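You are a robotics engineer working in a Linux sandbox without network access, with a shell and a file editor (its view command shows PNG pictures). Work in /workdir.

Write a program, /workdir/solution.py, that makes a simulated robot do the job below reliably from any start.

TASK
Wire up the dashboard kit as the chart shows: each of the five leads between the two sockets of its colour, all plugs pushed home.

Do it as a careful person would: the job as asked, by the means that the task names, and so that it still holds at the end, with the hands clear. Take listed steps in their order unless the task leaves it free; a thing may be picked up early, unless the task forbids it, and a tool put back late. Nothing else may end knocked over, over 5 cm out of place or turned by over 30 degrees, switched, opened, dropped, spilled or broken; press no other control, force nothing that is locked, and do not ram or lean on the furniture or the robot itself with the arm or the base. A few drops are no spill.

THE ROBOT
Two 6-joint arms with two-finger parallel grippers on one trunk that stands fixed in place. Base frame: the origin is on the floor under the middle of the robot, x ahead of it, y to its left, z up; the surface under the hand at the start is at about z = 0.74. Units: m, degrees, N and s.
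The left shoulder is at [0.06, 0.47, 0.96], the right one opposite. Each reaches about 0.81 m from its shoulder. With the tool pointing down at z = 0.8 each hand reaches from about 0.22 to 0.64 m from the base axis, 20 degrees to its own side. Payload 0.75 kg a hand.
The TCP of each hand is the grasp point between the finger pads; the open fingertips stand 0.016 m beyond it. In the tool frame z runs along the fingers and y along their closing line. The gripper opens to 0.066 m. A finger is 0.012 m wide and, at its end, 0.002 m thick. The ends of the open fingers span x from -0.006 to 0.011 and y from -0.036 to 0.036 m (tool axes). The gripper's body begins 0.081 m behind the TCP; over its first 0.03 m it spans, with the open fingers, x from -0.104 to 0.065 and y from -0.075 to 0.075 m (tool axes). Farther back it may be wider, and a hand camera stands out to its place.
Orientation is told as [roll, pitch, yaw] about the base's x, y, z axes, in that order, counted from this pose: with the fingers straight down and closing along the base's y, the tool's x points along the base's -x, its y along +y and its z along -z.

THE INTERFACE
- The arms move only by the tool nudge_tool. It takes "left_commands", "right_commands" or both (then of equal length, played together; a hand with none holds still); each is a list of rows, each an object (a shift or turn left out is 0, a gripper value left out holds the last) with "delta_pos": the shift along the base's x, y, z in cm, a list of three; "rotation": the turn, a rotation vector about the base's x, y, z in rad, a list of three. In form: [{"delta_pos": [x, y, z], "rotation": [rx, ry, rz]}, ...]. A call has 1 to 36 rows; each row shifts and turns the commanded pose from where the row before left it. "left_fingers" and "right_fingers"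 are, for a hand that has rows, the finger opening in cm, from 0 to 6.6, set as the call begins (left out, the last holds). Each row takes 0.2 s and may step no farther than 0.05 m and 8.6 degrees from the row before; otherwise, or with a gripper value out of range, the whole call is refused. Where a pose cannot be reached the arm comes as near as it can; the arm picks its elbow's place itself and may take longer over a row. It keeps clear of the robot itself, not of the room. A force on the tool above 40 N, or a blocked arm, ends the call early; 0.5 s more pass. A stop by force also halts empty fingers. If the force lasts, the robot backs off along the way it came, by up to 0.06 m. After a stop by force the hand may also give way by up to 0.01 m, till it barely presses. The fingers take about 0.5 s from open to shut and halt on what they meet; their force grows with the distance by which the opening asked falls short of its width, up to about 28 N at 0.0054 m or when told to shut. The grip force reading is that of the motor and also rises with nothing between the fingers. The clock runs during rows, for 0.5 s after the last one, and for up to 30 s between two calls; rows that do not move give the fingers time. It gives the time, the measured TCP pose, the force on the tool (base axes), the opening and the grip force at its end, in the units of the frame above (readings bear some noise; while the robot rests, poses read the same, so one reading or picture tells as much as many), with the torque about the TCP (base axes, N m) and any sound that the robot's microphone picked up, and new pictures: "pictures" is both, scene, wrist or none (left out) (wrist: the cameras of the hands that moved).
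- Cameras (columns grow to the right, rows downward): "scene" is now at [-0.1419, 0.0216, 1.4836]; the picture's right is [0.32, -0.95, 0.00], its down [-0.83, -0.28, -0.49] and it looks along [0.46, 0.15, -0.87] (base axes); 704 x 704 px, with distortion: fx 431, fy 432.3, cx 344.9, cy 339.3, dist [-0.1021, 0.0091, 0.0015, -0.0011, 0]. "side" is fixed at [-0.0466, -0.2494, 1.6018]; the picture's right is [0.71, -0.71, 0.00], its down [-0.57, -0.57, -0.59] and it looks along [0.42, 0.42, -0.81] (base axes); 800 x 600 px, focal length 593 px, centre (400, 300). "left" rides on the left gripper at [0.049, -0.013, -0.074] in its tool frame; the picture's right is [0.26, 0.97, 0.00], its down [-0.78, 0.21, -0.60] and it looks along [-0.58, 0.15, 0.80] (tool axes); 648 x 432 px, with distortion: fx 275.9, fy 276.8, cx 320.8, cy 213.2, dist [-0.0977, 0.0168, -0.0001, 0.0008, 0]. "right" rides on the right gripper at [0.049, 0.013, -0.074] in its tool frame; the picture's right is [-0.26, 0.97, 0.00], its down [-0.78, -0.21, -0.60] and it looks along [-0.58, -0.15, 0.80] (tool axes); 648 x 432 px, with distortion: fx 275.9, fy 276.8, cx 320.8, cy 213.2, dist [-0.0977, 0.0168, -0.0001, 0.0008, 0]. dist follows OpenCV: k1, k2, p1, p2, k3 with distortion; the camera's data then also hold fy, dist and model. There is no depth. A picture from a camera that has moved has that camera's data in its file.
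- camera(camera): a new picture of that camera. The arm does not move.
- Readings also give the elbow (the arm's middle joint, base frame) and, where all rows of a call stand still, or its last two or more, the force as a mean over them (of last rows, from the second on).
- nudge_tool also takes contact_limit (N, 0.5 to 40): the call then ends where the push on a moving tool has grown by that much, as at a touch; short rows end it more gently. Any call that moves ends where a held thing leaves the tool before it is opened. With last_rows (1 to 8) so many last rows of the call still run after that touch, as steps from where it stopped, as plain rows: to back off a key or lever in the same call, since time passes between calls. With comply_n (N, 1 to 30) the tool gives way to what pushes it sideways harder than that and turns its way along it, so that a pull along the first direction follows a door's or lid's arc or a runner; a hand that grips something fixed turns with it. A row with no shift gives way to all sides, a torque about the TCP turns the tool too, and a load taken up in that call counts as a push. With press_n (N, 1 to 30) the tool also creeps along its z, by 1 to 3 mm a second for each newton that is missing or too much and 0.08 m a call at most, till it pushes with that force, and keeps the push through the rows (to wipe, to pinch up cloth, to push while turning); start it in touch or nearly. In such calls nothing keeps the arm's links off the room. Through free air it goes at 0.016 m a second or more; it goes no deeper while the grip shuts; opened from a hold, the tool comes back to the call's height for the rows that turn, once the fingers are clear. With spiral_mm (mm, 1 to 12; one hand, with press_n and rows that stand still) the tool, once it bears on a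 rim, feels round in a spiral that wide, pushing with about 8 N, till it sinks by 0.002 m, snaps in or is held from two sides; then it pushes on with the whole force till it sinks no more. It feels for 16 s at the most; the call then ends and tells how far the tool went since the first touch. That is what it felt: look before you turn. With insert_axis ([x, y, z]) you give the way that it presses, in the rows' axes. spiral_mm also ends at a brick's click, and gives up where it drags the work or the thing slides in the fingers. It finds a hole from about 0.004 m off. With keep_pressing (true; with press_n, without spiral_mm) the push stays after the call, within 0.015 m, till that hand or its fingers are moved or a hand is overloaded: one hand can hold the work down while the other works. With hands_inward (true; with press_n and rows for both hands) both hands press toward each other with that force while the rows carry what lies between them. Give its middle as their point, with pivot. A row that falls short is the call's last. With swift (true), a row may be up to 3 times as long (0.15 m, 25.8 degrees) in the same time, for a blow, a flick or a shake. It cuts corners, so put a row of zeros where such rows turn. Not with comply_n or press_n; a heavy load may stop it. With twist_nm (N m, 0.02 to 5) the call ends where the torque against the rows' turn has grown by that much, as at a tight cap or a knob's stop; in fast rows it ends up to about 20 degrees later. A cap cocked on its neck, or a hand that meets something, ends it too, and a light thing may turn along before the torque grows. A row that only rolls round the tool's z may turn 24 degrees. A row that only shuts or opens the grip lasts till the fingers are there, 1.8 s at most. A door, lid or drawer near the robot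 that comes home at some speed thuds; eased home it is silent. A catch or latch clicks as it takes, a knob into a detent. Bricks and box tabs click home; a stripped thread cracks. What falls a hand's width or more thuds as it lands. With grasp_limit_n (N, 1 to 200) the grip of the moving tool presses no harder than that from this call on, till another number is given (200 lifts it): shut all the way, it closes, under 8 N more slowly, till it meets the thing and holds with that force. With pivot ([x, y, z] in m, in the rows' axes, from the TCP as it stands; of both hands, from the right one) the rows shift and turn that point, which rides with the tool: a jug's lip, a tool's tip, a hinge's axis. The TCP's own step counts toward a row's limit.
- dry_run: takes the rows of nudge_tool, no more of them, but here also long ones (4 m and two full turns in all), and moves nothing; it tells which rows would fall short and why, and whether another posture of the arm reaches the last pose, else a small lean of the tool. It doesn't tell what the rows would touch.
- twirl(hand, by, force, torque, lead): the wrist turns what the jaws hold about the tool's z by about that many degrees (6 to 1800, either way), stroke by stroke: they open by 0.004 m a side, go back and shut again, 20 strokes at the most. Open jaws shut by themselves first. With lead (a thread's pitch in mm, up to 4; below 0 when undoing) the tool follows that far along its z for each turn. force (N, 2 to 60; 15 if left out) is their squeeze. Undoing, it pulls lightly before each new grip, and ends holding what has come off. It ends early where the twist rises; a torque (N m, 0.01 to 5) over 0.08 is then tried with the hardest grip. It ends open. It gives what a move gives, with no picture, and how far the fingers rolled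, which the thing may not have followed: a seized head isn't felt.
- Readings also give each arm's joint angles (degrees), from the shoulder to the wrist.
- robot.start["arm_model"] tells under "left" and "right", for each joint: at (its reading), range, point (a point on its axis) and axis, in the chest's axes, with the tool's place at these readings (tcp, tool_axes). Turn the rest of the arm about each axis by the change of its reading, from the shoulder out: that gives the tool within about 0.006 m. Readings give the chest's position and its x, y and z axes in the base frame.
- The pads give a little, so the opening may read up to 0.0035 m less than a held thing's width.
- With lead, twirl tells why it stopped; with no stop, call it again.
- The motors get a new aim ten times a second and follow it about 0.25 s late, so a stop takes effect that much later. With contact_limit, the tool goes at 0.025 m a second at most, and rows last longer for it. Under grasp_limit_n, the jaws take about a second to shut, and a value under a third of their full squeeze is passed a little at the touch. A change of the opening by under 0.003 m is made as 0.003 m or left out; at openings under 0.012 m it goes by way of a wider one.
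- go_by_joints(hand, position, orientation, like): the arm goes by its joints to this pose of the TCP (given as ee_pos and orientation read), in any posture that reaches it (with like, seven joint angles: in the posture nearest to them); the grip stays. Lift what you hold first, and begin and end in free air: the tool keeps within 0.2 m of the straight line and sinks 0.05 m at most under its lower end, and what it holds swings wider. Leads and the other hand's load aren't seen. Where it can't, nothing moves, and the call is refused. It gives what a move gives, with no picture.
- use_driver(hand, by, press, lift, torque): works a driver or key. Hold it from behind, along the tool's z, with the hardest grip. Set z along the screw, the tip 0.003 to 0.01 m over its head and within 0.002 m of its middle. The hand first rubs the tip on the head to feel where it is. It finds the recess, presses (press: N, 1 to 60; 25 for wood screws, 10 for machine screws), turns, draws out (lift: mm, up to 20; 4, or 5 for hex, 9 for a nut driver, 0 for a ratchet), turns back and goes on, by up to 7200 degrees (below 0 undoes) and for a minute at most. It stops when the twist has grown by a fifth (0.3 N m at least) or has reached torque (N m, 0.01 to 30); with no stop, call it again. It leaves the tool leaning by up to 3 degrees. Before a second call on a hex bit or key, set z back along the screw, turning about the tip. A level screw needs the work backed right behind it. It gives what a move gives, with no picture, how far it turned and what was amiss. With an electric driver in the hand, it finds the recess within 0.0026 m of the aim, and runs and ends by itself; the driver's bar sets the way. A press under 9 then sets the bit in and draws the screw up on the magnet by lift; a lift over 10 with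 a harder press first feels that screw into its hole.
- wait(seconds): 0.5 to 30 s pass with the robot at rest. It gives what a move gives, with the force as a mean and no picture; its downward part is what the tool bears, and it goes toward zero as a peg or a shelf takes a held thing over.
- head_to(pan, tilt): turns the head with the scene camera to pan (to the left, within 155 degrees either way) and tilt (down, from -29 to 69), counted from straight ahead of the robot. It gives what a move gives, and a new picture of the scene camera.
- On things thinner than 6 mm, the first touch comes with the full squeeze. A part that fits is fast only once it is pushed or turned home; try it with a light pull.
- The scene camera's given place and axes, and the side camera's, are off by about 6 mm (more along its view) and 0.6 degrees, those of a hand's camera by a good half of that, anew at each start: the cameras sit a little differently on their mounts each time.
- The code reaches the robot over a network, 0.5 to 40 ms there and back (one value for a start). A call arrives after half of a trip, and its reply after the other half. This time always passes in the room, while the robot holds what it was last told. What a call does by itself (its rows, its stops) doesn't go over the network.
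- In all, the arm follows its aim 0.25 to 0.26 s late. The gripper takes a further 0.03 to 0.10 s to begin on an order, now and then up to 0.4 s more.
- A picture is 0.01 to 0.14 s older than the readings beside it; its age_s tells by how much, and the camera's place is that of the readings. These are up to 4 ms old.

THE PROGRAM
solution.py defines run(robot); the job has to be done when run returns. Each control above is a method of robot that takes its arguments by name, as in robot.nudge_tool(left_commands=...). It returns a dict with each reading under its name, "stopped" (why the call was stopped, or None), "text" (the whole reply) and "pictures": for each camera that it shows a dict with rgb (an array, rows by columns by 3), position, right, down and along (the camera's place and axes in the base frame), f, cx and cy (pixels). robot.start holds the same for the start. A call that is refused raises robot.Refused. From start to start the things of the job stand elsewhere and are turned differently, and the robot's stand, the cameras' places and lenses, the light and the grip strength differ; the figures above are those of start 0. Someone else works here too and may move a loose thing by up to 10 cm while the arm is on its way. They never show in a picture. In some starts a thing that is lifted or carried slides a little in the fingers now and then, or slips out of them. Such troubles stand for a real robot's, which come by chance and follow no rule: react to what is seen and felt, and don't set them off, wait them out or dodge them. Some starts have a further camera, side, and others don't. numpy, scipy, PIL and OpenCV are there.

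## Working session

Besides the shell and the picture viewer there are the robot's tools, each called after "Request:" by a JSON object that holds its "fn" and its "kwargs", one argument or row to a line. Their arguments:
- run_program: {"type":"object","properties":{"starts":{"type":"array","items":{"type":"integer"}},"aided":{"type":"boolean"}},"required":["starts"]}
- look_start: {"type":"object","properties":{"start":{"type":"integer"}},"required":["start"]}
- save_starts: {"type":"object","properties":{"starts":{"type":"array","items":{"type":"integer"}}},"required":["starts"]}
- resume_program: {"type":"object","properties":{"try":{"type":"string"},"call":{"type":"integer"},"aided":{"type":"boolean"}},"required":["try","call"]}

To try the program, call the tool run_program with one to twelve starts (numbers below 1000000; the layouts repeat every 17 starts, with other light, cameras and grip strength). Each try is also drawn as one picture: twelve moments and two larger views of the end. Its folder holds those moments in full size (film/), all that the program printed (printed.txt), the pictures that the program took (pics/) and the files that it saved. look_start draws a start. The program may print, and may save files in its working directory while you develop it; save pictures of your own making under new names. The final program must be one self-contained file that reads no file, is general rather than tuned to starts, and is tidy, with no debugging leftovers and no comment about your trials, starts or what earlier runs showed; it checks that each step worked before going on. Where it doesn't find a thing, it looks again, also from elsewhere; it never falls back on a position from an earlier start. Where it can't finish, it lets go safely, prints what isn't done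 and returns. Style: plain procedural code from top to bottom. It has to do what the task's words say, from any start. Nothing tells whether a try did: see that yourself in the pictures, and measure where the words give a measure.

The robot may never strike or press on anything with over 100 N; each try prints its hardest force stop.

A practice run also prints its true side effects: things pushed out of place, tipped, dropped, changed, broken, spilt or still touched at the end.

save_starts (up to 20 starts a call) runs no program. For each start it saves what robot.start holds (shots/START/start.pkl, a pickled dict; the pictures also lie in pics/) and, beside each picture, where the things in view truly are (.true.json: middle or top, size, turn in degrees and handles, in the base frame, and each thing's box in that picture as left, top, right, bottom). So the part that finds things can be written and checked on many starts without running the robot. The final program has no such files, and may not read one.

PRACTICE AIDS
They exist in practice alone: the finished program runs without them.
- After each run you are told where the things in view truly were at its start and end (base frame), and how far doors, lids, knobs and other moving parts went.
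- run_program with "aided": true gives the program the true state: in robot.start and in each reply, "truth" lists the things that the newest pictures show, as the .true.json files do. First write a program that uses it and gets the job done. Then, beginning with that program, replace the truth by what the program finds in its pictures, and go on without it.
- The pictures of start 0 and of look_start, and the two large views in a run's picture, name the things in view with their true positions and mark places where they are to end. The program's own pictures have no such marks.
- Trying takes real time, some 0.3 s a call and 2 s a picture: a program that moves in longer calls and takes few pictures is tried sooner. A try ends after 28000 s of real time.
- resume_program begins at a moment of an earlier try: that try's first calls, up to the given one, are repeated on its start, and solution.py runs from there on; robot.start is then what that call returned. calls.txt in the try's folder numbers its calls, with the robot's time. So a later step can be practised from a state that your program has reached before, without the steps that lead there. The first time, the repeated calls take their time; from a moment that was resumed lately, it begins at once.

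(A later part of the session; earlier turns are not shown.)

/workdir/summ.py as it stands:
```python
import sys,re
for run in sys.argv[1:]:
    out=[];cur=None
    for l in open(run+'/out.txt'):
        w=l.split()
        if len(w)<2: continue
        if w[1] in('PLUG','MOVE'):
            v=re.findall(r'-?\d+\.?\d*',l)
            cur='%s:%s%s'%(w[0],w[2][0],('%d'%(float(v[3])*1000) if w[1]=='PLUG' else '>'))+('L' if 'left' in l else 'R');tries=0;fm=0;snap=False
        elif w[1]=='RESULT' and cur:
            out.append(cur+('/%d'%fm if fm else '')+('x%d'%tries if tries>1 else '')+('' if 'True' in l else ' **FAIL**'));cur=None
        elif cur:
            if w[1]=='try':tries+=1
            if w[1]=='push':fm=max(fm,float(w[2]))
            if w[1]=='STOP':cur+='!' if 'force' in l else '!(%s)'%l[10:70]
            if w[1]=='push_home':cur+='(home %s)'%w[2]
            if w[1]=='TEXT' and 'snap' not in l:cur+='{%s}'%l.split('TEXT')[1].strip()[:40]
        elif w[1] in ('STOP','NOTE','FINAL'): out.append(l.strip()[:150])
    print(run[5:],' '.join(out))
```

```bash
cd /workdir && cat src/d_arm.py src/e_find.py src/f_move.py
```

```text
# ---------------------------------------------------------------- where an arm really is

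JOINTS = [0, 1, 3, 4, 5, 6]
TOOL_DOWN = np.diag([-1.0, 1.0, -1.0])
WANDER = spread(0.4, 2.0)


def new_arm(start, name):
    """The arm's errors are 18 numbers: a twist of the kit, joint offsets, and a tool twist that wanders."""
    model = start["arm_model"][name]
    chest = frame(np.array(start["chest axes"]).T, start["chest position"])
    axes = np.array(model["axis"], float)[JOINTS] @ chest[:3, :3].T
    covariance = np.zeros((18, 18))
    covariance[:6, :6] = spread([0.15, 0.15, 1.0], [10, 10, 1.5])
    covariance[6:12, 6:12] = np.diag(np.radians([1, 1, 1, 2.5, 2.5, 2.5]) ** 2)
    covariance[12:, 12:] = WANDER
    arm = dict(name=name, axes=axes / norm(axes, axis=1)[:, None],
               points=apply(chest, np.array(model["point"])[JOINTS]),
               zero=np.radians(model["at"])[JOINTS], limits=np.radians(model["range"])[JOINTS],
               tool=chest @ frame(np.array(model["tool_axes"]).T, model["tcp"]),
               base=np.eye(4), errors=np.zeros(18), covariance=covariance, sag=np.zeros(6), sense=np.ones(6),
               sockets={}, held=None, snapped=False)
    arm["tool"][:3, :3] = Rotation.from_matrix(arm["tool"][:3, :3]).as_matrix()
    take_readings(arm, start)
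    arm["command"] = arm["read"]
    return arm


def forward(arm, q):
    """The tool's pose at these joint angles, and the Jacobian (rotation, shift of the TCP)."""
    T, lines = np.eye(4), []
    for axis, point, angle in zip(arm["axes"], arm["points"], q - arm["zero"]):
        lines.append((T[:3, :3] @ axis, apply(T, point)))
        K = skew(axis)
        R = np.eye(3) + np.sin(angle) * K + (1 - np.cos(angle)) * K @ K
        T = T @ frame(R, point - R @ point)
    T = T @ arm["tool"]
    return T, np.array([np.r_[axis, skew(axis) @ (T[:3, 3] - point)] for axis, point in lines]).T


def difference(A, B):
    """The turn and the shift that lead from pose A to pose B."""
    return np.r_[rotvec(B[:3, :3] @ A[:3, :3].T), B[:3, 3] - A[:3, 3]]


def solve_joints(arm, goal, q):
    """Joint angles near q for a pose as the robot reads it, and what is left of the way."""
    for _ in range(40):
        T, J = forward(arm, q)
        left = difference(T, goal)
        if norm(left) < 1e-5:
            break
        step = np.linalg.solve(J.T @ J + 1e-4 * np.eye(6), J.T @ left)
        q = q + step * min(1, 0.25 / np.abs(step).max())
    return q, norm(left)


def true_pose(arm, q=None, errors=None):
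    """The tool's pose in the kit's frame at joint readings q."""
    q = arm["q"] if q is None else q
    x = arm["errors"] if errors is None else errors
    return twist_to_frame(x[:6]) @ arm["base"] @ forward(arm, q + x[6:12])[0] @ twist_to_frame(x[12:])


def joints_for(arm, goal, q):
    """The joint readings at which the tool is at the goal in the kit's frame, and what is left of the way."""
    x = arm["errors"]
    goal = inv(twist_to_frame(x[:6]) @ arm["base"]) @ goal @ inv(twist_to_frame(x[12:]))
    q, left = solve_joints(arm, goal, q + x[6:12])
    return q - x[6:12], left


def take_readings(arm, reply):
    name = arm["name"]
    read = frame(euler(*reply[name + "_orientation"]) @ TOOL_DOWN, reply[name + "_ee_pos"])
    q = solve_joints(arm, read, np.radians(reply[name + "_joint angles"])[JOINTS])[0]
    if "q" in arm:
        way = difference(arm["read"], read)
        kept = np.exp(-(norm(way[:3]) / 1.5 + norm(way[3:]) / 0.4))
        fading = np.r_[np.ones(12), np.full(6, kept)]
        arm["errors"] = arm["errors"] * fading
        arm["covariance"] = arm["covariance"] * np.outer(fading, fading)
        arm["covariance"][12:, 12:] += (1 - kept ** 2) * WANDER
    arm.update(read=read, q=q, gap=reply[name + "_finger_gap"], force=np.array(reply[name + "_wrist_force"]))


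def locate_camera(arm, pic):
    """Find the kit in a hand's picture, and learn the arm's errors from it. Tells whether it was found."""
    def kit_in_camera(errors):
        return arm["mount"] @ inv(true_pose(arm, errors=errors))

    guess, contour = kit_in_camera(arm["errors"]), kit_contour(pic)
    H = np.stack([frame_to_twist(inv(guess) @ kit_in_camera(arm["errors"] + 1e-5 * e)) for e in np.eye(18)], 1) / 1e-5
    P = arm["covariance"]
    expected = H @ P @ H.T
    start = search_pose(pic, guess, 1.5 * expected, contour)
    T, gained, X, matched = fit_pose(pic, guess, expected, contour, (4, 2.5, 2), start)
    match = matched.sum() / (len(matched) + 20)
    if match > 0.33:
        gain = P @ H.T @ inv(expected)
        for _ in range(2):
            arm["errors"] = arm["errors"] + gain @ frame_to_twist(inv(kit_in_camera(arm["errors"])) @ T)
        arm["covariance"] = P - gain @ (expected - inv(inv(expected) + gained)) @ gain.T
    note('  kit %.2f' % match, difference(inv(guess) @ arm['mount'], true_pose(arm)) * D6)
    return match > 0.33


def find_mount(arm, pic):
    """Find the tool's pose in the hand camera's frame from the outlines of the fingers. Tells whether it was found."""
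    guess, covariance = inv(pic["pose"]) @ arm["read"], spread(0.35, 3.5)
    contour = finger_contour(pic, arm["gap"])
    start = search_pose(pic, guess, covariance, contour)
    arm["mount"], _, _, matched = fit_pose(pic, guess, covariance, contour, (4, 2.5, 2), start)
    note('  mount %.2f' % matched.mean(), frame_to_twist(inv(guess) @ arm["mount"]) * D6)
    return matched.mean() > 0.6


# ---------------------------------------------------------------- finding the kit and the plugs

CELL = 2 * MM


def plan_view(pic, T, xs, ys, z):
    """The picture laid flat on the plane at height z of frame T (given in the camera's frame).
    Returns each cell's colour, as a ratio to what lies round it, and which cells are in view."""
    grid = np.stack(np.broadcast_arrays(xs[:, None], ys[None, :], z), -1)
    uv = project(pic, apply(T, grid))
    seen = visible(pic, uv) & (apply(T, grid)[..., 2] > 0.02)
    colours = sample(np.asarray(pic["rgb"], np.float32), uv)
    if seen.any():
        colours[~seen] = np.median(colours[seen], axis=0)
    around = cv2.medianBlur(colours.astype(np.uint8), 25).astype(np.float32)
    return (colours + 8) / (around + 8), seen


def likeness(ratio, colour):
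    """How much each cell of a plan view shows this colour: about 1 on a plug's body."""
    r, g, b = np.moveaxis(ratio, -1, 0)
    value = dict(yellow=np.minimum(g - b, 3 * (g - b) - 1.5 * (r - b)) / 0.6,
                 blue=np.minimum(b - r, 3 * (b - g)) / 0.5,
                 red=np.minimum(r - g, 2 * (r - g) - 1.2 * (r - b)) / 0.55,
                 green=np.minimum(g - r, 3 * (g - b)) / 0.4,
                 white=(ratio.min(-1) - 1) * (np.ptp(ratio, axis=-1) < 0.4) / 0.3)[colour]
    return np.clip(value, 0, 1.3).astype(np.float32)


def find_kit(pic):
    """The kit's pose in the base frame, from the row of stripes in the head's picture, or None."""
    xs, ys = np.arange(0.25, 0.85, CELL), np.arange(-0.7, 0.9, CELL)
    base = inv(pic["pose"])
    ratio, _ = plan_view(pic, base, xs, ys, TABLE + 0.066)
    maps = {colour: cv2.blur(likeness(ratio, colour), (15, 5)) for colour in ("yellow", "blue", "red", "green")}
    best, pose = 0, None
    for yaw in range(-30, 31):
        total = 0
        for socket in SOCKETS:
            if socket["colour"] in maps:
                row, column, _ = euler(0, 0, yaw) @ [0.0066, socket["y"], 0] / CELL
                shift = np.float32([[1, 0, -column], [0, 1, -row]])
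                total = total + np.sqrt(cv2.warpAffine(maps[socket["colour"]], shift, (len(ys), len(xs))).clip(0))
        i, j = np.unravel_index(total.argmax(), total.shape)
        if total[i, j] > best:
            best, pose = total[i, j], frame(euler(0, 0, yaw), [xs[i], ys[j], TABLE])
    if best < 2.5:
        return None
    covariance, contour = spread([0.6, 0.6, 1.5], [12, 6, 6]), kit_contour(pic)
    start = search_pose(pic, base @ pose, covariance, contour)
    T, _, _, matched = fit_pose(pic, base @ pose, covariance, contour, (3, 2, 1.5), start)
    pic["kit"], pic["kit_match"] = T, matched.sum() / (len(matched) + 20)
    found = pic["pose"] @ T
    return frame(euler(0, 0, heading(found)), [*found[:2, 3], TABLE]) if pic["kit_match"] > 0.3 else None


def plug_template(colour, yaw):
    """Weights round the middle of a plug's body: for the body, its boot and cord, and the bare table by it."""
    offsets = np.arange(-20, 21) * CELL / MM
    turned = np.stack(np.broadcast_arrays(offsets[:, None], offsets[None, :], 0), -1) @ euler(0, 0, yaw)
    x, y, r = turned[..., 0], np.abs(turned[..., 1]), PLUGS[colour]["width"] / 2 / MM
    zones = [(1.0, (np.abs(x) < 13) & (y < r - 0.5)),
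             (0.3, (x < -15) & (x > -36) & (y < 2.2)),
             (-0.4, (np.abs(x) < 14) & (y > r + 3) & (y < r + 7)),
             (-0.3, (x < -18) & (x > -34) & (y > 5.5) & (y < r + 4)),
             (-0.5, (x > 17) & (x < 30) & (y < r + 2) & (y > (4 if colour == "white" else -1)))]
    return sum(weight * zone / zone.sum() for weight, zone in zones).astype(np.float32)


def spot_plugs(pic, colour, low, high, count):
    """Likely poses of plugs on the table, in the kit's frame, within a box; the best first, with ratings."""
    xs, ys = [np.arange(a - 0.04, b + 0.04, CELL) for a, b in zip(low, high)]
    height = PLUGS[colour]["radius"]
    ratio, seen = plan_view(pic, pic["kit"], xs, ys, height)
    image = likeness(ratio, colour) * (seen & (xs[:, None] < -0.004))
    yaws = np.arange(-180, 180, 10)
    ratings = np.array([cv2.filter2D(image, -1, plug_template(colour, yaw)) for yaw in yaws])[:, 20:-20, 20:-20]
    xs, ys, found = xs[20:-20], ys[20:-20], []
    for _ in range(count):
        k, i, j = np.unravel_index(ratings.argmax(), ratings.shape)
        if ratings[k, i, j] < 0.25:
            break
        middle = frame(euler(0, 0, yaws[k]), [xs[i], ys[j], height])
        found.append((middle @ frame(t=[0.014, 0, 0]), float(ratings[k, i, j])))
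        for behind in (-0.012, 0, 0.012, 0.024):
            x, y, _ = apply(middle, [-behind, 0, 0])
            ratings[:, np.hypot(xs[:, None] - x, ys[None, :] - y) < 0.011] = 0
    return found


def fit_plug(pic, colour, guess, covariance, search=True):
    """Fit a plug's pose in the camera's frame. Returns it with its covariance and the share of its outline found."""
    contour = plug_contour(pic, colour)
    start = search_pose(pic, guess, covariance, contour) if search else guess
    T, gained, _, matched = fit_pose(pic, guess, covariance, contour, (4, 2.5, 2), start)
    return T, inv(inv(covariance) + gained), matched.sum() / (len(matched) + 8)


# ---------------------------------------------------------------- moving the arms

FRICTION_LAG = np.radians([0.25, 1.1, 0.45, 0.25, 0.35, 0.25])
JOINT_STIFFNESS = np.array([220, 250, 380, 70, 140, 30])
AHEAD, DOWN = np.array([1.0, 0, 0]), np.array([0, 0, -1.0])


def displaced(T, way):
    return frame(turn(way[:3]) @ T[:3, :3], T[:3, 3] + way[3:])


def shifted(T, x=0.0, y=0.0, z=0.0):
    return frame(t=(x, y, z)) @ T


def command_for(arm, q, sense, force=np.zeros(3)):
    """The command that brings the joints to q when they move in this sense, and there gives this force."""
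    strain = forward(arm, q)[1][3:].T @ (arm["base"][:3, :3].T @ force) / JOINT_STIFFNESS
    return displaced(forward(arm, q + FRICTION_LAG * sense + strain)[0], arm["sag"])


def send(robot, arm, commands, step=0.03, fingers=None, rest=0):
    """Lead the commanded pose through these poses in the base frame. Tells whether it ran to the end."""
    rows, name = [], arm["name"]
    for pose in commands:
        way = difference(arm["command"], pose)
        count = int(max(1, np.ceil(norm(way[3:]) / step), np.ceil(norm(way[:3]) / min(0.12, 6 * step))))
        rows += [{"delta_pos": (100 * way[3:] / count).tolist(), "rotation": (way[:3] / count).tolist()}] * count
        arm["command"] = pose
    rows += [{"delta_pos": [0, 0, 0]}] * rest
    for first in range(0, len(rows), 36):
        call = {name + "_commands": rows[first:first + 36]}
        if fingers is not None:
            call[name + "_fingers"] = 100 * fingers
        reply = robot.nudge_tool(**call)
        take_readings(arm, reply)
        arm["snapped"] |= "snap" in str(reply.get("heard"))
        if reply["stopped"]:
            arm["command"] = command_for(arm, arm["q"], 0)
            return False
    return True


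def set_fingers(robot, arm, opening):
    send(robot, arm, [], fingers=opening, rest=3)


def learn_sag(arm, sliding):
    """After a move through free air: note what the sliding joints lack of their command beyond their friction."""
    q = arm["q"] + FRICTION_LAG * arm["sense"]
    lag = solve_joints(arm, displaced(arm["command"], -arm["sag"]), q)[0] - q
    limit = np.r_[np.full(3, 0.07), np.full(3, 0.035)]
    arm["sag"] = np.clip(arm["sag"] + 0.75 * forward(arm, q)[1] @ (lag * sliding), -limit, limit)


def go(robot, arm, goals, step=0.03, fingers=None):
    """Move the tool through poses in the kit's frame. Tells whether it ran to the end."""
    commands, last, q = [], true_pose(arm), arm["q"]
    for goal in goals:
        way, before = difference(last, goal), q
        length = norm(way * [0.2, 0.2, 0.2, 1, 1, 1])
        for share in np.arange(1 - 0.05 / max(length, 0.05), 0, -0.3)[::-1]:
            before = joints_for(arm, displaced(last, share * way), before)[0]
        q, last = joints_for(arm, goal, before)[0], goal
        arm["sense"] = np.where(np.abs(q - before) > 0.003, np.sign(q - before), arm["sense"])
        commands.append(command_for(arm, q, arm["sense"]))
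    finished = send(robot, arm, commands, step, fingers)
    if finished:
        learn_sag(arm, (arm["q"] - before) * arm["sense"] > 0.004)
    note('  go', arm['name'], goal[:3, 3] * 1000, 'err', difference(goal, true_pose(arm)) * D6, arm['force'])
    return finished


def run_up(robot, arm, goal, direction):
    """Back off and come to a pose along a direction, so that every joint ends sliding as it will beyond that pose.
    Returns how far the tool then is beside that line."""
    q = joints_for(arm, goal, arm["q"])[0]
    back = joints_for(arm, shifted(goal, *(-0.007 * direction)), q)[0]
    sense = arm["sense"] = np.where(q < back, -1.0, 1.0)
    back -= sense * np.radians(0.3)
    if send(robot, arm, [command_for(arm, back, -sense)], 0.012, rest=1):
        if send(robot, arm, [command_for(arm, back, sense), command_for(arm, q, sense)], 0.006):
            learn_sag(arm, True)
    note('  run_up err', difference(goal, true_pose(arm)) * D6, arm['sag'] * D6)
    return norm(np.cross(difference(goal, true_pose(arm))[3:], direction))


def push(robot, arm, goal, force=np.zeros(3), step=0.004):
    """After a run-up, go on to a pose, and there push with this force. Tells whether it ran to the end."""
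    q = joints_for(arm, goal, arm["q"])[0]
    return send(robot, arm, [command_for(arm, q, arm["sense"], force)], step, rest=2)


def relax(robot, arm, force=0.0):
    """Stay in place, and push ahead with no more than this force."""
    send(robot, arm, [command_for(arm, arm["q"], arm["sense"], force * AHEAD)], 0.01)


def hand_picture(robot, arm):
    return prepare(robot.camera(camera=arm["name"])["pictures"][arm["name"]])


def without_fingers(arm, pic):
    return hide(pic, both_fingers(FINGER, arm["gap"]) + both_fingers(FINGER_BASE, arm["gap"]), arm["mount"])


def look(robot, arm):
    """Take a hand's picture and learn from it where the hand is. Returns the picture with the kit's pose in it."""
    pic = hand_picture(robot, arm)
    clear = without_fingers(arm, pic)
    if arm["held"]:
        clear = hide(clear, PLUGS[arm["held"]["colour"]]["parts"], arm["mount"] @ arm["held"]["pose"])
    found = locate_camera(arm, clear)
    return dict(pic, kit=arm["mount"] @ inv(true_pose(arm)), kit_found=found)
```

```bash
cd /workdir && cat src/g_pick.py src/h_insert.py
```

```text
# ---------------------------------------------------------------- picking a plug up and putting it down

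CARRY_HEIGHT = 0.062
BOOT = -0.0355


def about_middle(degrees, millimetres):
    """Covariance of a plug's pose from standard deviations about the middle of its body."""
    move = adjoint(frame(t=[-0.014, 0, 0]))
    return move @ spread(degrees, millimetres) @ move.T


def grip_pose(colour, tilt, place=0.0):
    """The tool's pose in a plug's frame: fingertips at the table, far enough back to clear the device,
    and at least as far back as place."""
    t = np.radians(tilt)
    ahead = 0.005 * np.cos(t) + 0.041 * max(np.tan(np.radians(20.3) - t), 0)
    x = min(-0.014 + 0.006 * np.tan(t), -ahead - 0.005, place)
    tip = [x, 0, 0.005 * abs(np.sin(t)) - PLUGS[colour]["radius"] + 0.0005]
    return frame(euler(0, -tilt, 0) @ TOOL_DOWN, tip) @ frame(t=-PAD)


def lying(colour, T):
    """The pose nearest to T in which a plug lies flat on the table."""
    return frame(euler(0, 0, heading(T)), [*T[:2, 3], PLUGS[colour]["radius"]])


def see_on_table(arm, pic, colour, guess, degrees, millimetres):
    """A lying plug's pose in the kit's frame from a hand's picture, or None."""
    covariance = about_middle([0.5, 1, degrees], [millimetres, millimetres, 0.4])
    T, _, match = fit_plug(without_fingers(arm, pic), colour, pic["kit"] @ guess, covariance)
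    note('  on table %.2f' % match, frame_to_twist(inv(pic["kit"] @ guess) @ T) * D6)
    show(pic, colour, T)
    return lying(colour, inv(pic["kit"]) @ T) if match > 0.3 else None


def see_held(arm, pic, covariance):
    """Refit the pose of the held plug in the tool's frame. Tells whether it was found."""
    held = arm["held"]
    near_finger = both_fingers(FINGER, arm["gap"])[int(inv(arm["mount"])[1, 3] < 0)]
    T, held["covariance"], match = fit_plug(hide(pic, [near_finger], arm["mount"]), held["colour"],
                                            arm["mount"] @ held["pose"], covariance)
    note('  held %.2f' % match, frame_to_twist(inv(arm["mount"] @ held["pose"]) @ T) * D6)
    show(pic, held["colour"], T)
    keep('held', colour=held['colour'], T=T, guess=arm['mount'] @ held['pose'], prior=covariance, kit=pic['kit'], mount=arm['mount'], gap=arm['gap'], hand=arm['name'], truth=_S.get('truth'), base=arm['base'])
    if match > 0.2:
        held["pose"] = inv(arm["mount"]) @ T
    return match > 0.2


def still_held(arm):
    return arm["held"]["gaps"][0] < arm["gap"] < arm["held"]["gaps"][1]


def close_on(robot, arm, colour, pose, place):
    """Shut the fingers on the plug at this pose. Tells whether it is held."""
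    set_fingers(robot, arm, 0)
    in_tool, width = inv(true_pose(arm)) @ pose, PLUGS[colour]["width"]
    side, along = np.array([0, np.sign(in_tool[1, 1]), 0]), in_tool[:3, 0] * [1, 0, 1] / norm(in_tool[[0, 2], 0])
    arm["held"] = dict(colour=colour, pose=frame(np.c_[along, side, np.cross(along, side)], in_tool[:3, 3] * [1, 0, 1]),
                       gaps=(0.002 if place == BOOT else width - 0.003, width + 0.0005))
    note('  closed', arm['gap'], frame_to_twist(inv(arm['held']['pose']) @ inv(grip_pose(colour, 20, place))) * D6)
    return still_held(arm) and see_held(arm, look(robot, arm), about_middle([1, 1, 1], [1.5, 0.5, 0.7]))


def travel(robot, arm, goal, fingers=None):
    """Rise, cross the table and come down to a pose in the kit's frame."""
    here = true_pose(arm)
    height = max(goal[2, 3], CARRY_HEIGHT + 0.01)
    way = [shifted(goal, z=height - goal[2, 3]), goal] if goal[2, 3] < height else [goal]
    if here[2, 3] < height - 0.01:
        way.insert(0, shifted(here, z=height - here[2, 3]))
    return go(robot, arm, way, 0.02 if arm["held"] else 0.035, fingers)


def pick(robot, arm, colour, pose, tilt, place):
    """Take the plug that lies near this pose. Tells whether it is held."""
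    grip, opening = grip_pose(colour, tilt, place), PLUGS[colour]["width"] + 0.009
    travel(robot, arm, shifted(pose @ grip, z=0.055), opening)
    for degrees, millimetres in ((8, 6), (3, 2)):
        pose = see_on_table(arm, look(robot, arm), colour, pose, degrees, millimetres)
        if pose is None:
            return False
        for _ in range(1 if degrees == 8 else 3):
            if run_up(robot, arm, shifted(pose @ grip, z=0.016), DOWN) < 0.0015:
                break
    push(robot, arm, pose @ grip, step=0.006)
    note('  down', difference(pose @ grip, true_pose(arm)) * D6, arm['force'])
    if close_on(robot, arm, colour, pose, place):
        return True
    let_go(robot, arm)
    return False


def let_go(robot, arm):
    """Open the fingers and lift the hand."""
    set_fingers(robot, arm, max(arm["gap"], PLUGS[arm["held"]["colour"]]["width"]) + 0.01)
    arm["held"] = None
    go(robot, arm, [shifted(true_pose(arm), x=-0.005, z=0.05)], 0.015)


def put_down(robot, arm, pose):
    """Lay the held plug on the table at this pose."""
    tool = pose @ inv(arm["held"]["pose"])
    travel(robot, arm, shifted(tool, z=0.02))
    go(robot, arm, [shifted(tool, z=0.001)], 0.01)
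    let_go(robot, arm)


# ---------------------------------------------------------------- plugging in

def seat_of(socket, roll=0.0):
    """The pose of a plug that is home in this socket."""
    return frame(euler(roll, 0, 0), [0, socket["y"], SOCKET_HEIGHT])


def pin_tip(arm, seat):
    """Where the tip of the held plug's pin is, counted from the socket's mouth."""
    held = arm["held"]
    return apply(true_pose(arm) @ held["pose"], [PLUGS[held["colour"]]["pin"], 0, 0]) - seat[:3, 3]


def tool_for(arm, seat, tip):
    """The tool's pose that puts the pin's tip at this place, counted from the socket's mouth."""
    held = arm["held"]
    return shifted(seat, tip[0] - PLUGS[held["colour"]]["pin"], tip[1], tip[2]) @ inv(held["pose"])


def watch(robot, arm, slip):
    """Look at the kit and at the held plug, which may have slipped by so much. Tells whether both were found."""
    pic = look(robot, arm)
    return see_held(arm, pic, arm["held"]["covariance"] + slip) and pic["kit_found"] and still_held(arm)


def line_up(robot, arm, seat, aside):
    """Bring the pin's tip just before the socket, off its middle by aside. Tells whether it got there."""
    for _ in range(5):
        run_up(robot, arm, tool_for(arm, seat, [-0.004, *aside]), AHEAD)
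        seen = watch(robot, arm, about_middle([0.1, 0.5, 0.2], [0.3, 0.1, 0.15]))
        miss = norm(pin_tip(arm, seat)[1:] - aside)
        note('  lined', pin_tip(arm, seat) * 1000, difference(seat, true_pose(arm) @ arm['held']['pose'])[:3] * 57.3)
        if not seen or miss < 0.0008:
            break
    return seen and miss < 0.002


def press_in(robot, arm, seat, aside):
    """Push the pin on, harder where it sticks and with no load sideways, till it snaps home."""
    pin, depth = PLUGS[arm["held"]["colour"]]["pin"], pin_tip(arm, seat)[0]
    force, free, arm["snapped"] = np.zeros(3), arm["force"], False
    for _ in range(40):
        before = depth
        finished = push(robot, arm, tool_for(arm, seat, [depth + (0.002 if force[0] else 0.003), *aside]), force)
        depth = pin_tip(arm, seat)[0]
        note('  push', force[0], pin_tip(arm, seat) * 1000, difference(seat, true_pose(arm) @ arm['held']['pose'])[:3] * 57.3, arm['force'], force[1:])
        if not finished or arm["snapped"] or depth > pin + 0.003:
            break
        if depth < 0:
            free = (free + arm["force"]) / 2
        elif depth > 0.002:
            force[1:] = np.clip(force + 0.6 * (arm["force"] - free), -10, 10)[1:]
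        if depth - before < 0.001:
            force[0] += 4
            if force[0] > (FMAX if depth > 0.003 else 9):
                break
    if arm["snapped"]:
        push(robot, arm, tool_for(arm, seat, [min(depth + 0.003, max(depth, pin) + 0.001), *aside]), force * min(1, 10 / max(force[0], 1)))
        note('  push', 0, pin_tip(arm, seat) * 1000, np.zeros(3), arm['force'])
    relax(robot, arm, 2.0)
    slip = about_middle([0.1, 2, 0.3], [1 + max(0, depth - pin) / MM, 0.2, 0.7])
    watch(robot, arm, slip)
    note('   seen', pin_tip(arm, seat) * 1000, difference(seat, true_pose(arm) @ arm['held']['pose'])[:3] * 57.3)


def see_in_socket(arm, pic, socket, guess):
    """How far the plug in this socket stands out from home, or None if none is seen there."""
    expected = pic["kit"] @ shifted(seat_of(socket), x=-guess)
    T, _, match = fit_plug(without_fingers(arm, pic), socket["colour"], expected, spread([0.1, 0.7, 0.7], [3, 0.3, 0.15]))
    note('  in socket %.2f' % match, socket['colour'], socket['y'], frame_to_twist(inv(pic['kit'] @ seat_of(socket)) @ T) * D6)
    show(pic, socket['colour'], T, 's%d' % (socket['y'] * 1000))
    return -(inv(pic["kit"]) @ T)[0, 3] if match > 0.3 else None


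def push_home(robot, arm, socket, tilt, roll, short):
    """Take a plug that stands out of its socket by its boot, where it cannot slip, and push it home."""
    colour, seat = socket["colour"], seat_of(socket, roll)
    grip = grip_pose(colour, tilt, BOOT)
    travel(robot, arm, shifted(seat @ grip, x=-short, z=0.03), PLUGS[colour]["width"] + 0.009)
    short = see_in_socket(arm, look(robot, arm), socket, short)
    if short is None:
        return False
    go(robot, arm, [shifted(seat @ grip, x=-short - 0.002)], 0.01)
    for _ in range(3):
        if run_up(robot, arm, shifted(seat @ grip, x=-short - 0.002), AHEAD) < 0.001:
            break
    arm["snapped"] = False
    if close_on(robot, arm, colour, shifted(seat, x=-short), BOOT):
        press_in(robot, arm, seat, pin_tip(arm, seat)[1:])
    let_go(robot, arm)
    short = see_in_socket(arm, look(robot, arm), socket, 0.002)
    return arm["snapped"] or short is not None and short < 0.001


def plug_in(robot, arm, socket, tilt, roll):
    """Put the held plug into this socket. Tells whether it went in; it is then let go of."""
    seat, pin = seat_of(socket, roll), PLUGS[socket["colour"]]["pin"]
    travel(robot, arm, tool_for(arm, seat, [-0.025, 0, 0.003]))
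    if not still_held(arm) or not watch(robot, arm, about_middle([0.1, 6, 0.3], [2, 0.1, 1])):
        return False
    for aside in MM * np.array([[0, 0], [0, 1.2], [0, -1.2], [1.2, 0], [-1.2, 0], [0, 2.4], [0, -2.4]]):
        note(' try', aside * 1000)
        if not line_up(robot, arm, seat, aside):
            return False
        press_in(robot, arm, seat, aside)
        depth = pin_tip(arm, seat)[0]
        if arm["snapped"] or depth > 0.003:
            note(' snapped', arm['snapped'])
            let_go(robot, arm)
            if not arm["snapped"]:
                note(' push_home', push_home(robot, arm, socket, tilt, roll, max(0, pin - depth)))
            return True
    return False
```

```bash
cd /workdir && cat src/i_plan.py src/z_main.py devhooks.py build.py sv.py; ls runs; ls runs/010_start5 runs/010_start5/* | head -50
```

```text
# ---------------------------------------------------------------- choosing what to do next

OBSTACLES = MM * np.array([[[0, -460, 0], [150, 400, 69]], [[0, -442, 0], [80, -352, 144]], [[62, 150, 0], [100, 295, 170]]])
HAND = MM * np.array([[x, y, z] for x in (-30, 30) for y in np.linspace(-75, 75, 7) for z in (-81, -110)] +
                     [[x, y, z] for x, z in ((-107, -118), (-98, -95), (-80, -103), (-60, -112)) for y in (-22, 0, 22)])
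CORD_LENGTH = 0.38
TILTS = (20, 15, 25, 10, 30)


def reaches(arm, tool):
    """Whether the hand can take this pose in the kit's frame, in an easy posture and clear of the devices."""
    X = apply(tool, np.concatenate([HAND] + both_fingers(FINGER, 0.025)))[:, None]
    if ((X > OBSTACLES[:, 0] - 0.002) & (X < OBSTACLES[:, 1] + 0.002)).all(-1).any():
        return False
    x, y, _ = apply(inv(arm["base"]), tool[:3, 3]) - arm["points"][0]
    swing, roll = np.arctan2(y, x) * arm["axes"][0, 2], np.arctan2(y, x) - np.arctan2(tool[1, 1], tool[0, 1]) + np.pi / 2
    roll = np.radians(wrap(np.degrees(roll))) * arm["axes"][0, 2]
    q, left = joints_for(arm, tool, np.array([swing, 0.5, 1.65, 0, 0.8, roll]))
    q = np.degrees(q)
    return left < 1e-3 and q[1] < 64 and q[2] > 45 and abs(q[3]) < 75 and q[4] > 11 and abs(q[5]) < 165


def way_to(arms, colour, pose, socket):
    """An arm, a tilt of the hand and a roll of the plug that take a plug from this pose to a socket, or None."""
    for roll in (0,) if PLUGS[colour]["flat"] else (0, -15, 15):
        for tilt in TILTS:
            for arm in arms:
                grip, key = grip_pose(colour, tilt), (socket["y"], tilt, roll)
                if key not in arm["sockets"]:
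                    arm["sockets"][key] = reaches(arm, seat_of(socket, roll) @ grip)
                if arm["sockets"][key] and reaches(arm, pose @ grip):
                    return arm, tilt, roll
    return None


def cord_between(A, B):
    """Roughly where the cord between two plugs lies, seen from above."""
    t = np.linspace(0, 1, 40)[:, None]
    weights = np.hstack([(1 - t) ** 3, 3 * t * (1 - t) ** 2, 3 * t ** 2 * (1 - t), t ** 3])
    for bow in np.arange(0.06, 0.3, 0.02):
        cord = weights @ np.r_[apply(A, [[-0.038, 0, 0], [-bow, 0, 0]]), apply(B, [[-bow, 0, 0], [-0.038, 0, 0]])][:, :2]
        if norm(np.diff(cord, axis=0), axis=1).sum() > CORD_LENGTH:
            break
    return np.r_[cord, [A[:2, 3], B[:2, 3]]]


def middle_of(pose):
    return apply(pose, [-0.014, 0, 0])[:2]


def free_sockets(colour, filled):
    return [socket for socket in SOCKETS if socket["colour"] == colour and socket not in filled]


def cover(plug, pose, plugs, filled):
    """How badly each loose plug would lie under this plug and its cord, were it moved to this pose."""
    ends = [seat_of(socket) for socket in filled if socket["colour"] == plug["colour"]]
    ends += [other["pose"] for other in plugs if other["colour"] == plug["colour"] and other is not plug]
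    cord = cord_between(pose, ends[0] if ends else pose)
    return [np.exp(-(norm(cord - middle_of(other["pose"]), axis=1).min() / 0.025) ** 2) *
            (other["colour"] != plug["colour"]) for other in plugs]


def choose(arms, plugs, filled):
    """The next plug, its socket, and the way to take it there, or None as the way if it has to be moved first."""
    options = []
    for plug in plugs:
        sockets = free_sockets(plug["colour"], filled)
        others = [other for other in plugs if other["colour"] == plug["colour"] and other is not plug]
        for socket in sockets:
            way = way_to(arms, plug["colour"], plug["pose"], socket)
            cost = sum(cover(plug, seat_of(socket), plugs, filled)) + 0.3 * (way is None) + 0.3 * len(sockets)
            if len(sockets) == 2 and others:
                crossed = (plug["pose"][1, 3] > others[0]["pose"][1, 3]) != (socket is sockets[0])
                cost += 0.5 * crossed + 5 * max(0, norm(seat_of(socket)[:2, 3] - others[0]["pose"][:2, 3]) - 0.25)
            options.append((cost + 0.7 * plug["failures"], plug, socket, way))
    return min(options, key=lambda option: option[0])[1:]


def choose_spot(arms, plug, socket, plugs, filled, room):
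    """An arm, a tilt and a free spot on the table from which the plug can be taken on to its socket, or None."""
    colour, spots = plug["colour"], []
    grips = [(arm, tilt, place) for place in (0, -0.02, BOOT) for tilt in (15, 20, 25, 5, 30) for arm in arms
             if reaches(arm, plug["pose"] @ grip_pose(colour, tilt, place))]
    for x in np.arange(-0.17, -0.04, 0.015):
        for y in np.arange(-0.44, 0.4, 0.015):
            pose = frame(t=[x, y, PLUGS[colour]["radius"]])
            way = abs(y - socket["y"]) + norm(pose[:2, 3] - plug["pose"][:2, 3])
            spots.append((0.5 * way - 25 * min(room(pose), 0.025), pose))
    for _, pose in sorted(spots, key=lambda spot: spot[0])[:300]:
        for arm, tilt, place in grips[:2]:
            if reaches(arm, pose @ grip_pose(colour, tilt, place)) and way_to(arms, colour, pose, socket):
                return arm, tilt, place, pose
    return None


# ---------------------------------------------------------------- the job

REST = dict(left=[0.33, 0.55, 0.97], right=[0.33, -0.38, 0.97])
AREA = (-0.3, -0.53), (-0.015, 0.47)


def park(robot, arm):
    rest = frame(euler(0, -10, 0) @ TOOL_DOWN, REST[arm["name"]])
    if norm(difference(arm["read"], rest)[3:]) > 0.04:
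        way = [shifted(arm["read"], x=-0.02, z=max(0.0, TABLE + 0.13 - arm["read"][2, 3])), rest]
        send(robot, arm, way, 0.04)


def survey(robot, arms, filled):
    """Look over the table with the head. Returns the kit's pose, the loose plugs, and a measure of free room."""
    for arm in arms:
        park(robot, arm)
    for pan, tilt in ((15, 50), (5, 45), (25, 55)):
        pic = prepare(robot.head_to(pan=pan, tilt=tilt)["pictures"]["scene"])
        kit = find_kit(pic)
        if kit is not None:
            break
    else:
        return None, [], None
    xs, ys = [np.arange(a, b, CELL) for a, b in zip(*AREA)]
    ratio, _ = plan_view(pic, pic["kit"], xs, ys, 0.003)
    taken = np.max([likeness(ratio, colour) for colour in PLUGS], axis=0) > 0.35
    distance = CELL * cv2.distanceTransform(np.uint8(~taken), cv2.DIST_L2, 3)

    def room(pose):
        X = apply(pose, [[x, 0, 0] for x in (-0.04, -0.025, -0.01, 0.005)])
        return sample(distance, ((X[:, :2] - AREA[0]) / CELL)[:, ::-1]).min()

    for socket in filled:
        pic = hide(pic, PLUGS[socket["colour"]]["parts"], pic["kit"] @ seat_of(socket))
    plugs = []
    for colour in PLUGS:
        for pose, rating in spot_plugs(pic, colour, *AREA, len(free_sockets(colour, filled))):
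            plugs.append(dict(colour=colour, pose=pose, rating=rating, failures=0))
    note('SURVEY', ['%s %.0f %.0f %.0f (%.2f)' % (p['colour'], *(p['pose'][:2, 3] * 1000), heading(p['pose']), p['rating']) for p in plugs])
    return kit, plugs, room


def calibrate(robot, arm):
    """Find where the hand's camera sits on the hand, and then where the hand is. Tells whether both were found."""
    side = 1 if arm["name"] == "left" else -1
    for x, y, z, tilt in ((-0.15, 0.2, 0.12, 0), (-0.17, 0.12, 0.1, -5), (-0.15, 0.28, 0.12, 0)):
        goal = frame(euler(0, -tilt, 0) @ TOOL_DOWN, [x, arm["base"][1, 3] + side * y, z])
        go(robot, arm, [goal], fingers=0.04)
        if find_mount(arm, hand_picture(robot, arm)):
            for tilt in (10, 20):
                go(robot, arm, [frame(euler(0, -tilt, 0) @ TOOL_DOWN, goal[:3, 3] + [0.06, 0, -0.02])])
                if look(robot, arm)["kit_found"]:
                    return True
    return False


def run(robot):
    arms, filled, failed = [new_arm(robot.start, name) for name in ("right", "left")], [], []
    kit, _, _ = survey(robot, arms, filled)
    if kit is None:
        print("The kit was not found: no lead is plugged in.")
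        return
    for arm in arms:
        arm["base"] = inv(kit)
        calibrate(robot, arm)
        park(robot, arm)
    for _ in range(STEPS):
        _, plugs, room = survey(robot, arms, filled)
        plugs = [p for p in plugs if p["colour"] in ONLY]
        if not plugs:
            break
        for plug in plugs:
            plug["failures"] = sum(colour == plug["colour"] and norm(middle_of(pose) - middle_of(plug["pose"])) < 0.02
                                   for colour, pose in failed)
        plug, socket, way = choose(arms, plugs, filled)
        colour, done = plug["colour"], False
        if way:
            arm, tilt, roll = way
            note('PLUG', colour, plug['pose'][:2, 3] * 1000, socket['y'], arm['name'], tilt, roll)
            if pick(robot, arm, colour, plug["pose"], tilt, -0.019 * (plug["failures"] % 2)):
                done = plug_in(robot, arm, socket, tilt, roll)
                if done:
                    filled.append(socket)
                else:
                    go(robot, arm, [shifted(true_pose(arm), x=-0.03)])
                    put_down(robot, arm, frame(t=[-0.06, socket["y"], PLUGS[colour]["radius"]]))
        else:
            move = choose_spot(arms, plug, socket, plugs, filled, room)
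            if move:
                arm, tilt, place, spot = move
                note('MOVE', colour, plug['pose'][:2, 3] * 1000, spot[:2, 3] * 1000, arm['name'], tilt, place)
                done = pick(robot, arm, colour, plug["pose"], tilt, place)
                if done:
                    put_down(robot, arm, spot)
        note('RESULT', done)
        if not done:
            failed.append((colour, plug["pose"]))
    for arm in arms:
        park(robot, arm)
    print("filled", [(socket["colour"], socket["y"]) for socket in filled])


STEPS = 22
ONLY = tuple(PLUGS)
FMAX = 29
import pickle as _pk, json as _js
D6 = np.array([57.3, 57.3, 57.3, 1e3, 1e3, 1e3])
np.set_printoptions(precision=1, suppress=True, linewidth=220)
_S = dict(n=0, t=0, log=[], out=open("out.txt", "a"))
def note(*a):
    print("%3d" % _S['n'], *a, file=_S['out'], flush=True)
def show(pic, colour, T, tag=""):
    im = ((np.asarray(pic['rgb']) / 255.) ** .55 * 255).astype(np.uint8)
    c = project(pic, apply(T, [[-0.008, 0, 0]]))[0]; s = 2.0
    M = np.array([[s, 0, 160 - s * c[0]], [0, s, 190 - s * c[1]]])
    im = cv2.warpAffine(im, M, (320, 400), flags=cv2.INTER_CUBIC)
    def dots(uv, cols):
        for p, k in zip(uv, cols):
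            q = M[:, :2] @ p + M[:, 2]
            if abs(q).max() < 3000: cv2.circle(im, (int(q[0] * 16), int(q[1] * 16)), 10, tuple(int(v) for v in k), -1, cv2.LINE_AA, 4)
    _, _, X, m = fit_pose(pic, T, spread(.001, .001), plug_contour(pic, colour), (2,))
    if len(X): dots(project(pic, apply(T, X))[::2], [(255 * (1 - v), 255 * v, 0) for v in m[::2]])
    if 'kit' in pic:
        X = kit_contour(pic)(pic['kit'])[0]
        if len(X): dots(project(pic, apply(pic['kit'], X))[::2], [(0, 255, 255)] * len(X))
    cv2.putText(im, "%d %s" % (_S['n'], tag), (4, 14), 0, .5, (255, 255, 0), 1)
    cv2.imwrite("v%04d%s.jpg" % (_S['n'], tag), im[:, :, ::-1], [cv2.IMWRITE_JPEG_QUALITY, 90])
def keep(name, **kw):
    with open("keep.pkl", "ab") as f: _pk.dump((name, _S['n'], kw), f)
class _Spy:
    def __init__(self, robot):
        self.r = robot; self.start = robot.start; self.Refused = robot.Refused
    def __getattr__(self, name):
        def call(**kw):
            r = getattr(self.r, name)(**kw); _S['n'] += 1
            if r.get('stopped'): note('STOP', r['stopped'])
            for part in r['text'].replace('\n', ' | ').split(' | '):
                if any(w in part for w in ('sound', 'click', 'thud', 'reach', 'heard')): note('TEXT', part[:200])
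            keep('call', call=name, args=kw, reply={k: v for k, v in r.items() if k not in ('pictures', 'text')})
            if 'truth' in r and r['truth']: _S['truth'] = r['truth']
            return r
        return call
_run = run
def run(robot):
    _run(_Spy(robot))
import glob,re,sys
files=sorted(glob.glob('src/[0a-y]*.py'))+[sys.argv[2] if len(sys.argv)>2 else 'src/z_main.py']
s=''.join(open(f).read() for f in files)
if sys.argv[1]=='dev': s+='\n\n'+open('devhooks.py').read()
else: s=re.sub(r'^ *(note|show|keep)\(.*\n','',s,flags=re.M).rstrip()+'\n'
compile(s,'solution.py','exec');open('solution.py','w').write(s);print(len(s.splitlines()),'lines')
from lib import *
run=sys.argv[1]
fs=sorted(glob.glob(run+'/pics/*_scene.png'))[1:]
ns=[n for name,n,k in kept(run) if name=='call' and k['call']=='head_to']
sel=[(n,f) for n,f in zip(ns,fs) if n>5 and (len(sys.argv)<3 or int(sys.argv[2])<=n<=int(sys.argv[3]))]
p0=prepare(dev.load(fs[0][:-4]));find_kit(p0)
ims=[]
for n,f in sel:
    p=prepare(dev.load(f[:-4]))
    xs,ys=np.arange(0.09,-0.3,-.0016),np.arange(.46,-.5,-.0016)
    g=np.stack(np.broadcast_arrays(xs[:,None],ys[None,:],0.005),-1)
    ims.append(((sample(p['rgb'].astype(np.float32),project(p,apply(p0['kit'],g)))/255)**.7*255).astype(np.uint8))
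dev.sheet(ims,3 if len(ims)>4 else 2,'tmp/k.png',labels=[n for n,f in sel],scale=1 if len(ims)>4 else 1.3)
002_start5
003_start0
003_start11
003_start5
004_start11
005_start11
006_start11
007_start0
008_start1
008_start11
009_start1
009_start11
009_start16
010_start0
010_start2
010_start5
010_start8
runs/010_start5/calls.txt
runs/010_start5/film.png
runs/010_start5/keep.pkl
runs/010_start5/out.txt
runs/010_start5/printed.txt
runs/010_start5/solution.py
runs/010_start5/v0016.jpg
runs/010_start5/v0019.jpg
runs/010_start5/v0024.jpg
runs/010_start5/v0026.jpg
runs/010_start5/v0029.jpg
runs/010_start5/v0042.jpg
runs/010_start5/v0048.jpg
runs/010_start5/v0051.jpg
runs/010_start5/v0056.jpg
runs/010_start5/v0058.jpg
runs/010_start5/v0061.jpg
runs/010_start5/v0064.jpg
runs/010_start5/v0067.jpg
runs/010_start5/v0087.jpg
runs/010_start5/v0093.jpg
runs/010_start5/v0096.jpg
runs/010_start5/v0101.jpg
runs/010_start5/v0103.jpg
runs/010_start5/v0106.jpg
runs/010_start5/v0109.jpg
runs/010_start5/v0112.jpg
runs/010_start5/v0124.jpg
runs/010_start5/v0130.jpg
runs/010_start5/v0133.jpg
runs/010_start5/v0138.jpg
runs/010_start5/v0140.jpg
runs/010_start5/v0143.jpg
runs/010_start5/v0146.jpg
runs/010_start5/v0149.jpg
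runs/010_start5/v0156.jpg
runs/010_start5/v0159.jpg
runs/010_start5/v0162.jpg
runs/010_start5/v0177.jpg
runs/010_start5/v0183.jpg
runs/010_start5/v0186.jpg
runs/010_start5/v0191.jpg
runs/010_start5/v0193.jpg
runs/010_start5/v0196.jpg
runs/010_start5/v0199.jpg
runs/010_start5/v0202.jpg
runs/010_start5/v0223.jpg
runs/010_start5/v0229.jpg
runs/010_start5/v0232.jpg
runs/010_start5/v0237.jpg
```

```bash
cd /workdir && python summ.py runs/010_start5 runs/010_start8 runs/010_start0 | cut -c1-220; ./py sv.py runs/010_start5 0 700; cp tmp/k.png tmp/k5.png; ./py sv.py runs/010_start8 0 700; cp tmp/k.png tmp/k8.png;  ./py sv.py runs/010_start0; cp tmp/k.png tmp/k0.png; cat lib.py dev.py
```

```text
010_start5 14:g-47L/12 46:w-292R/20 91:b93L/16 128:y253L/20x2 181:w-397R/16 227:g-232L/16 263:r>R 279:r>R 297:r-137L/20 332:r0L(home False)/28 388:b193L/16 425:y353L! **FAIL** 438:y353L{heard: pop} **FAIL** 456:y353L **F
010_start8 14:g-47L/12 50:y253L/16x2 101:b93L/12 138:b193L/8 174:y353L/12 210:g-232L! **FAIL** 230:g-232L!!!{left hand out of reach, approached as fa} **FAIL** 255:g-232L{left hand out of reach, approached as fa}{left ha
010_start0 14:y353L/16x2 66:g-232L/12 104:b>L 122:b193L/12 158:y253L/8 201:b93L **FAIL** 224:b93L/16 258:g-47L/20x2 307:r-137R/12 350:r0L/24 395:w>L 411:w-292R/16 457:w-397R/20x2
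import glob,pickle,json,sys,time,os
import dev,viz
exec(compile(''.join(open(f).read() for f in sorted(glob.glob('/workdir/src/[0a-y]*.py'))),'all','exec'))
np.set_printoptions(precision=2,suppress=True,linewidth=200)
D6=np.array([57.3,57.3,57.3,1e3,1e3,1e3])
def replies(run,h):
    L=pickle.load(open(run+'/log.pkl','rb'))
    L=[x[1] if isinstance(x,tuple) else x for x in L]
    fs=sorted(glob.glob(f'{run}/pics/*_{h}.png'));out=[];k=0
    for r in L:
        if h+'_ee_pos' not in r: continue
        f=None
        if h in r.get('pictures',{}): f=fs[k][:-4];k+=1
        out.append((r,f))
    return out
def getpic(p):
    pic=prepare(dev.load(p['file']));pic.update(p);hide_fingers(pic,p['mount'],p['gap']);return pic
def outl(pic):
    e=cv2.morphologyEx((pic['hidden']>.5).astype(np.uint8),cv2.MORPH_GRADIENT,np.ones((2,2)));return np.argwhere(e)[::3,::-1].astype(float)
def truth_plugs(d):
    d=d if isinstance(d,list) else d['things']
    out=[]
    for t in d:
        if 'plug' in t['name']:
            c=t['name'].split()[0];R=euler(0,t.get('tilt',90)-90,t['yaw']+90);L=t['size'][2]
            out.append((c,frame(R,t['centre'])@frame(t=[L/2-PLUGS[c]['pin'],0,0])))
    return out
def note(*a): pass
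def show(*a): pass
def keep(*a,**k): pass
def kept(run):
    out=[]
    with open(run+'/keep.pkl','rb') as f:
        while True:
            try: out.append(pickle.load(f))
            except EOFError: return out
import numpy as np, cv2, json, pickle, glob, os
from scipy.spatial.transform import Rotation as Rot
np.set_printoptions(precision=4,suppress=True,linewidth=200)
def load(path):
    d=json.load(open(path+'.json'))
    d={k:(np.array(v) if isinstance(v,list) else v) for k,v in d.items()}
    d['rgb']=cv2.imread(path+'.png')[:,:,::-1].copy()
    return d
def KD(p):
    return np.array([[p['f'],0,p['cx']],[0,p.get('fy',p['f']),p['cy']],[0,0,1.]]),np.array(p.get('dist',np.zeros(5)),float)
def Rc(p): return np.array([p['right'],p['down'],p['along']]).T
def rays(p,uv):
    K,D=KD(p)
    n=cv2.undistortPointsIter(np.array(uv,float).reshape(-1,1,2),K,D,None,None,(3,30,1e-9)).reshape(-1,2)
    return np.c_[n,np.ones(len(n))]@Rc(p).T
def onz(p,uv,z):
    r=rays(p,uv); return p['position']+r*((z-p['position'][2])/r[:,2])[:,None]
def proj(p,X):
    K,D=KD(p)
    Xc=(np.array(X,float).reshape(-1,3)-p['position'])@Rc(p)
    return cv2.projectPoints(Xc,np.zeros(3),np.zeros(3),K,D)[0].reshape(-1,2)
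def tri(obs):
    A=np.zeros((3,3));b=np.zeros(3)
    for p,uv in obs:
        r=rays(p,uv)[0];r/=np.linalg.norm(r);M=np.eye(3)-np.outer(r,r);A+=M;b+=M@p['position']
    return np.linalg.solve(A,b)
def sheet(ims,cols,out,scale=1,labels=None):
    ims=[cv2.resize(i,None,fx=scale,fy=scale,interpolation=cv2.INTER_CUBIC if scale>1 else cv2.INTER_AREA) for i in ims]
    h=max(i.shape[0] for i in ims);w=max(i.shape[1] for i in ims)
    rows=(len(ims)+cols-1)//cols
    S=np.zeros((rows*h,cols*w,3),np.uint8)
    for k,i in enumerate(ims):
        i=np.ascontiguousarray(i)
        if labels: cv2.putText(i,str(labels[k]),(4,16),0,0.5,(0,255,255),1)
        S[k//cols*h:k//cols*h+i.shape[0],k%cols*w:k%cols*w+i.shape[1]]=i
    cv2.imwrite(out,S[:,:,::-1])
R0=np.diag([-1.,1,-1])
def ori(yaw,tilt,roll=0):
    return Rot.from_euler('xyz',[roll,-tilt,yaw],degrees=True).as_matrix()@R0
def pose(r,h):
    return np.array(r[h+'_ee_pos']),Rot.from_euler('xyz',r[h+'_orientation'],degrees=True).as_matrix()@R0
J=[0,1,3,4,5,6]
def fk(m,q,chest=(0,0,0.96),jac=False):
    R=np.eye(3);t=np.zeros(3);ax=[];pt=[]
    for k,i in enumerate(J):
        a=np.array(m['axis'][i]);a=a/np.linalg.norm(a);p=np.array(m['point'][i])
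        ax.append(R@a);pt.append(R@p+t)
        Q=Rot.from_rotvec(a*np.radians(q[k]-m['at'][i])).as_matrix()
        t=t+R@(p-Q@p);R=R@Q
    P=R@np.array(m['tcp'])+t;T=R@np.array(m['tool_axes']).T
    if jac: return P+chest,T,np.array([np.r_[np.cross(a,P-p),a] for a,p in zip(ax,pt)]).T
    return P+chest,T
def ik(m,p,R,q):
    q=np.array(q,float)
    for _ in range(100):
        P,T,Jm=fk(m,q,jac=True)
        e=np.r_[p-P,Rot.from_matrix(R@T.T).as_rotvec()]
        if np.abs(e).max()<1e-6:break
        d=np.linalg.solve(Jm.T@Jm+1e-5*np.eye(6),Jm.T@e);d*=min(1,0.2/np.abs(d).max());q+=np.degrees(d)
    return q,np.abs(e).max()
```

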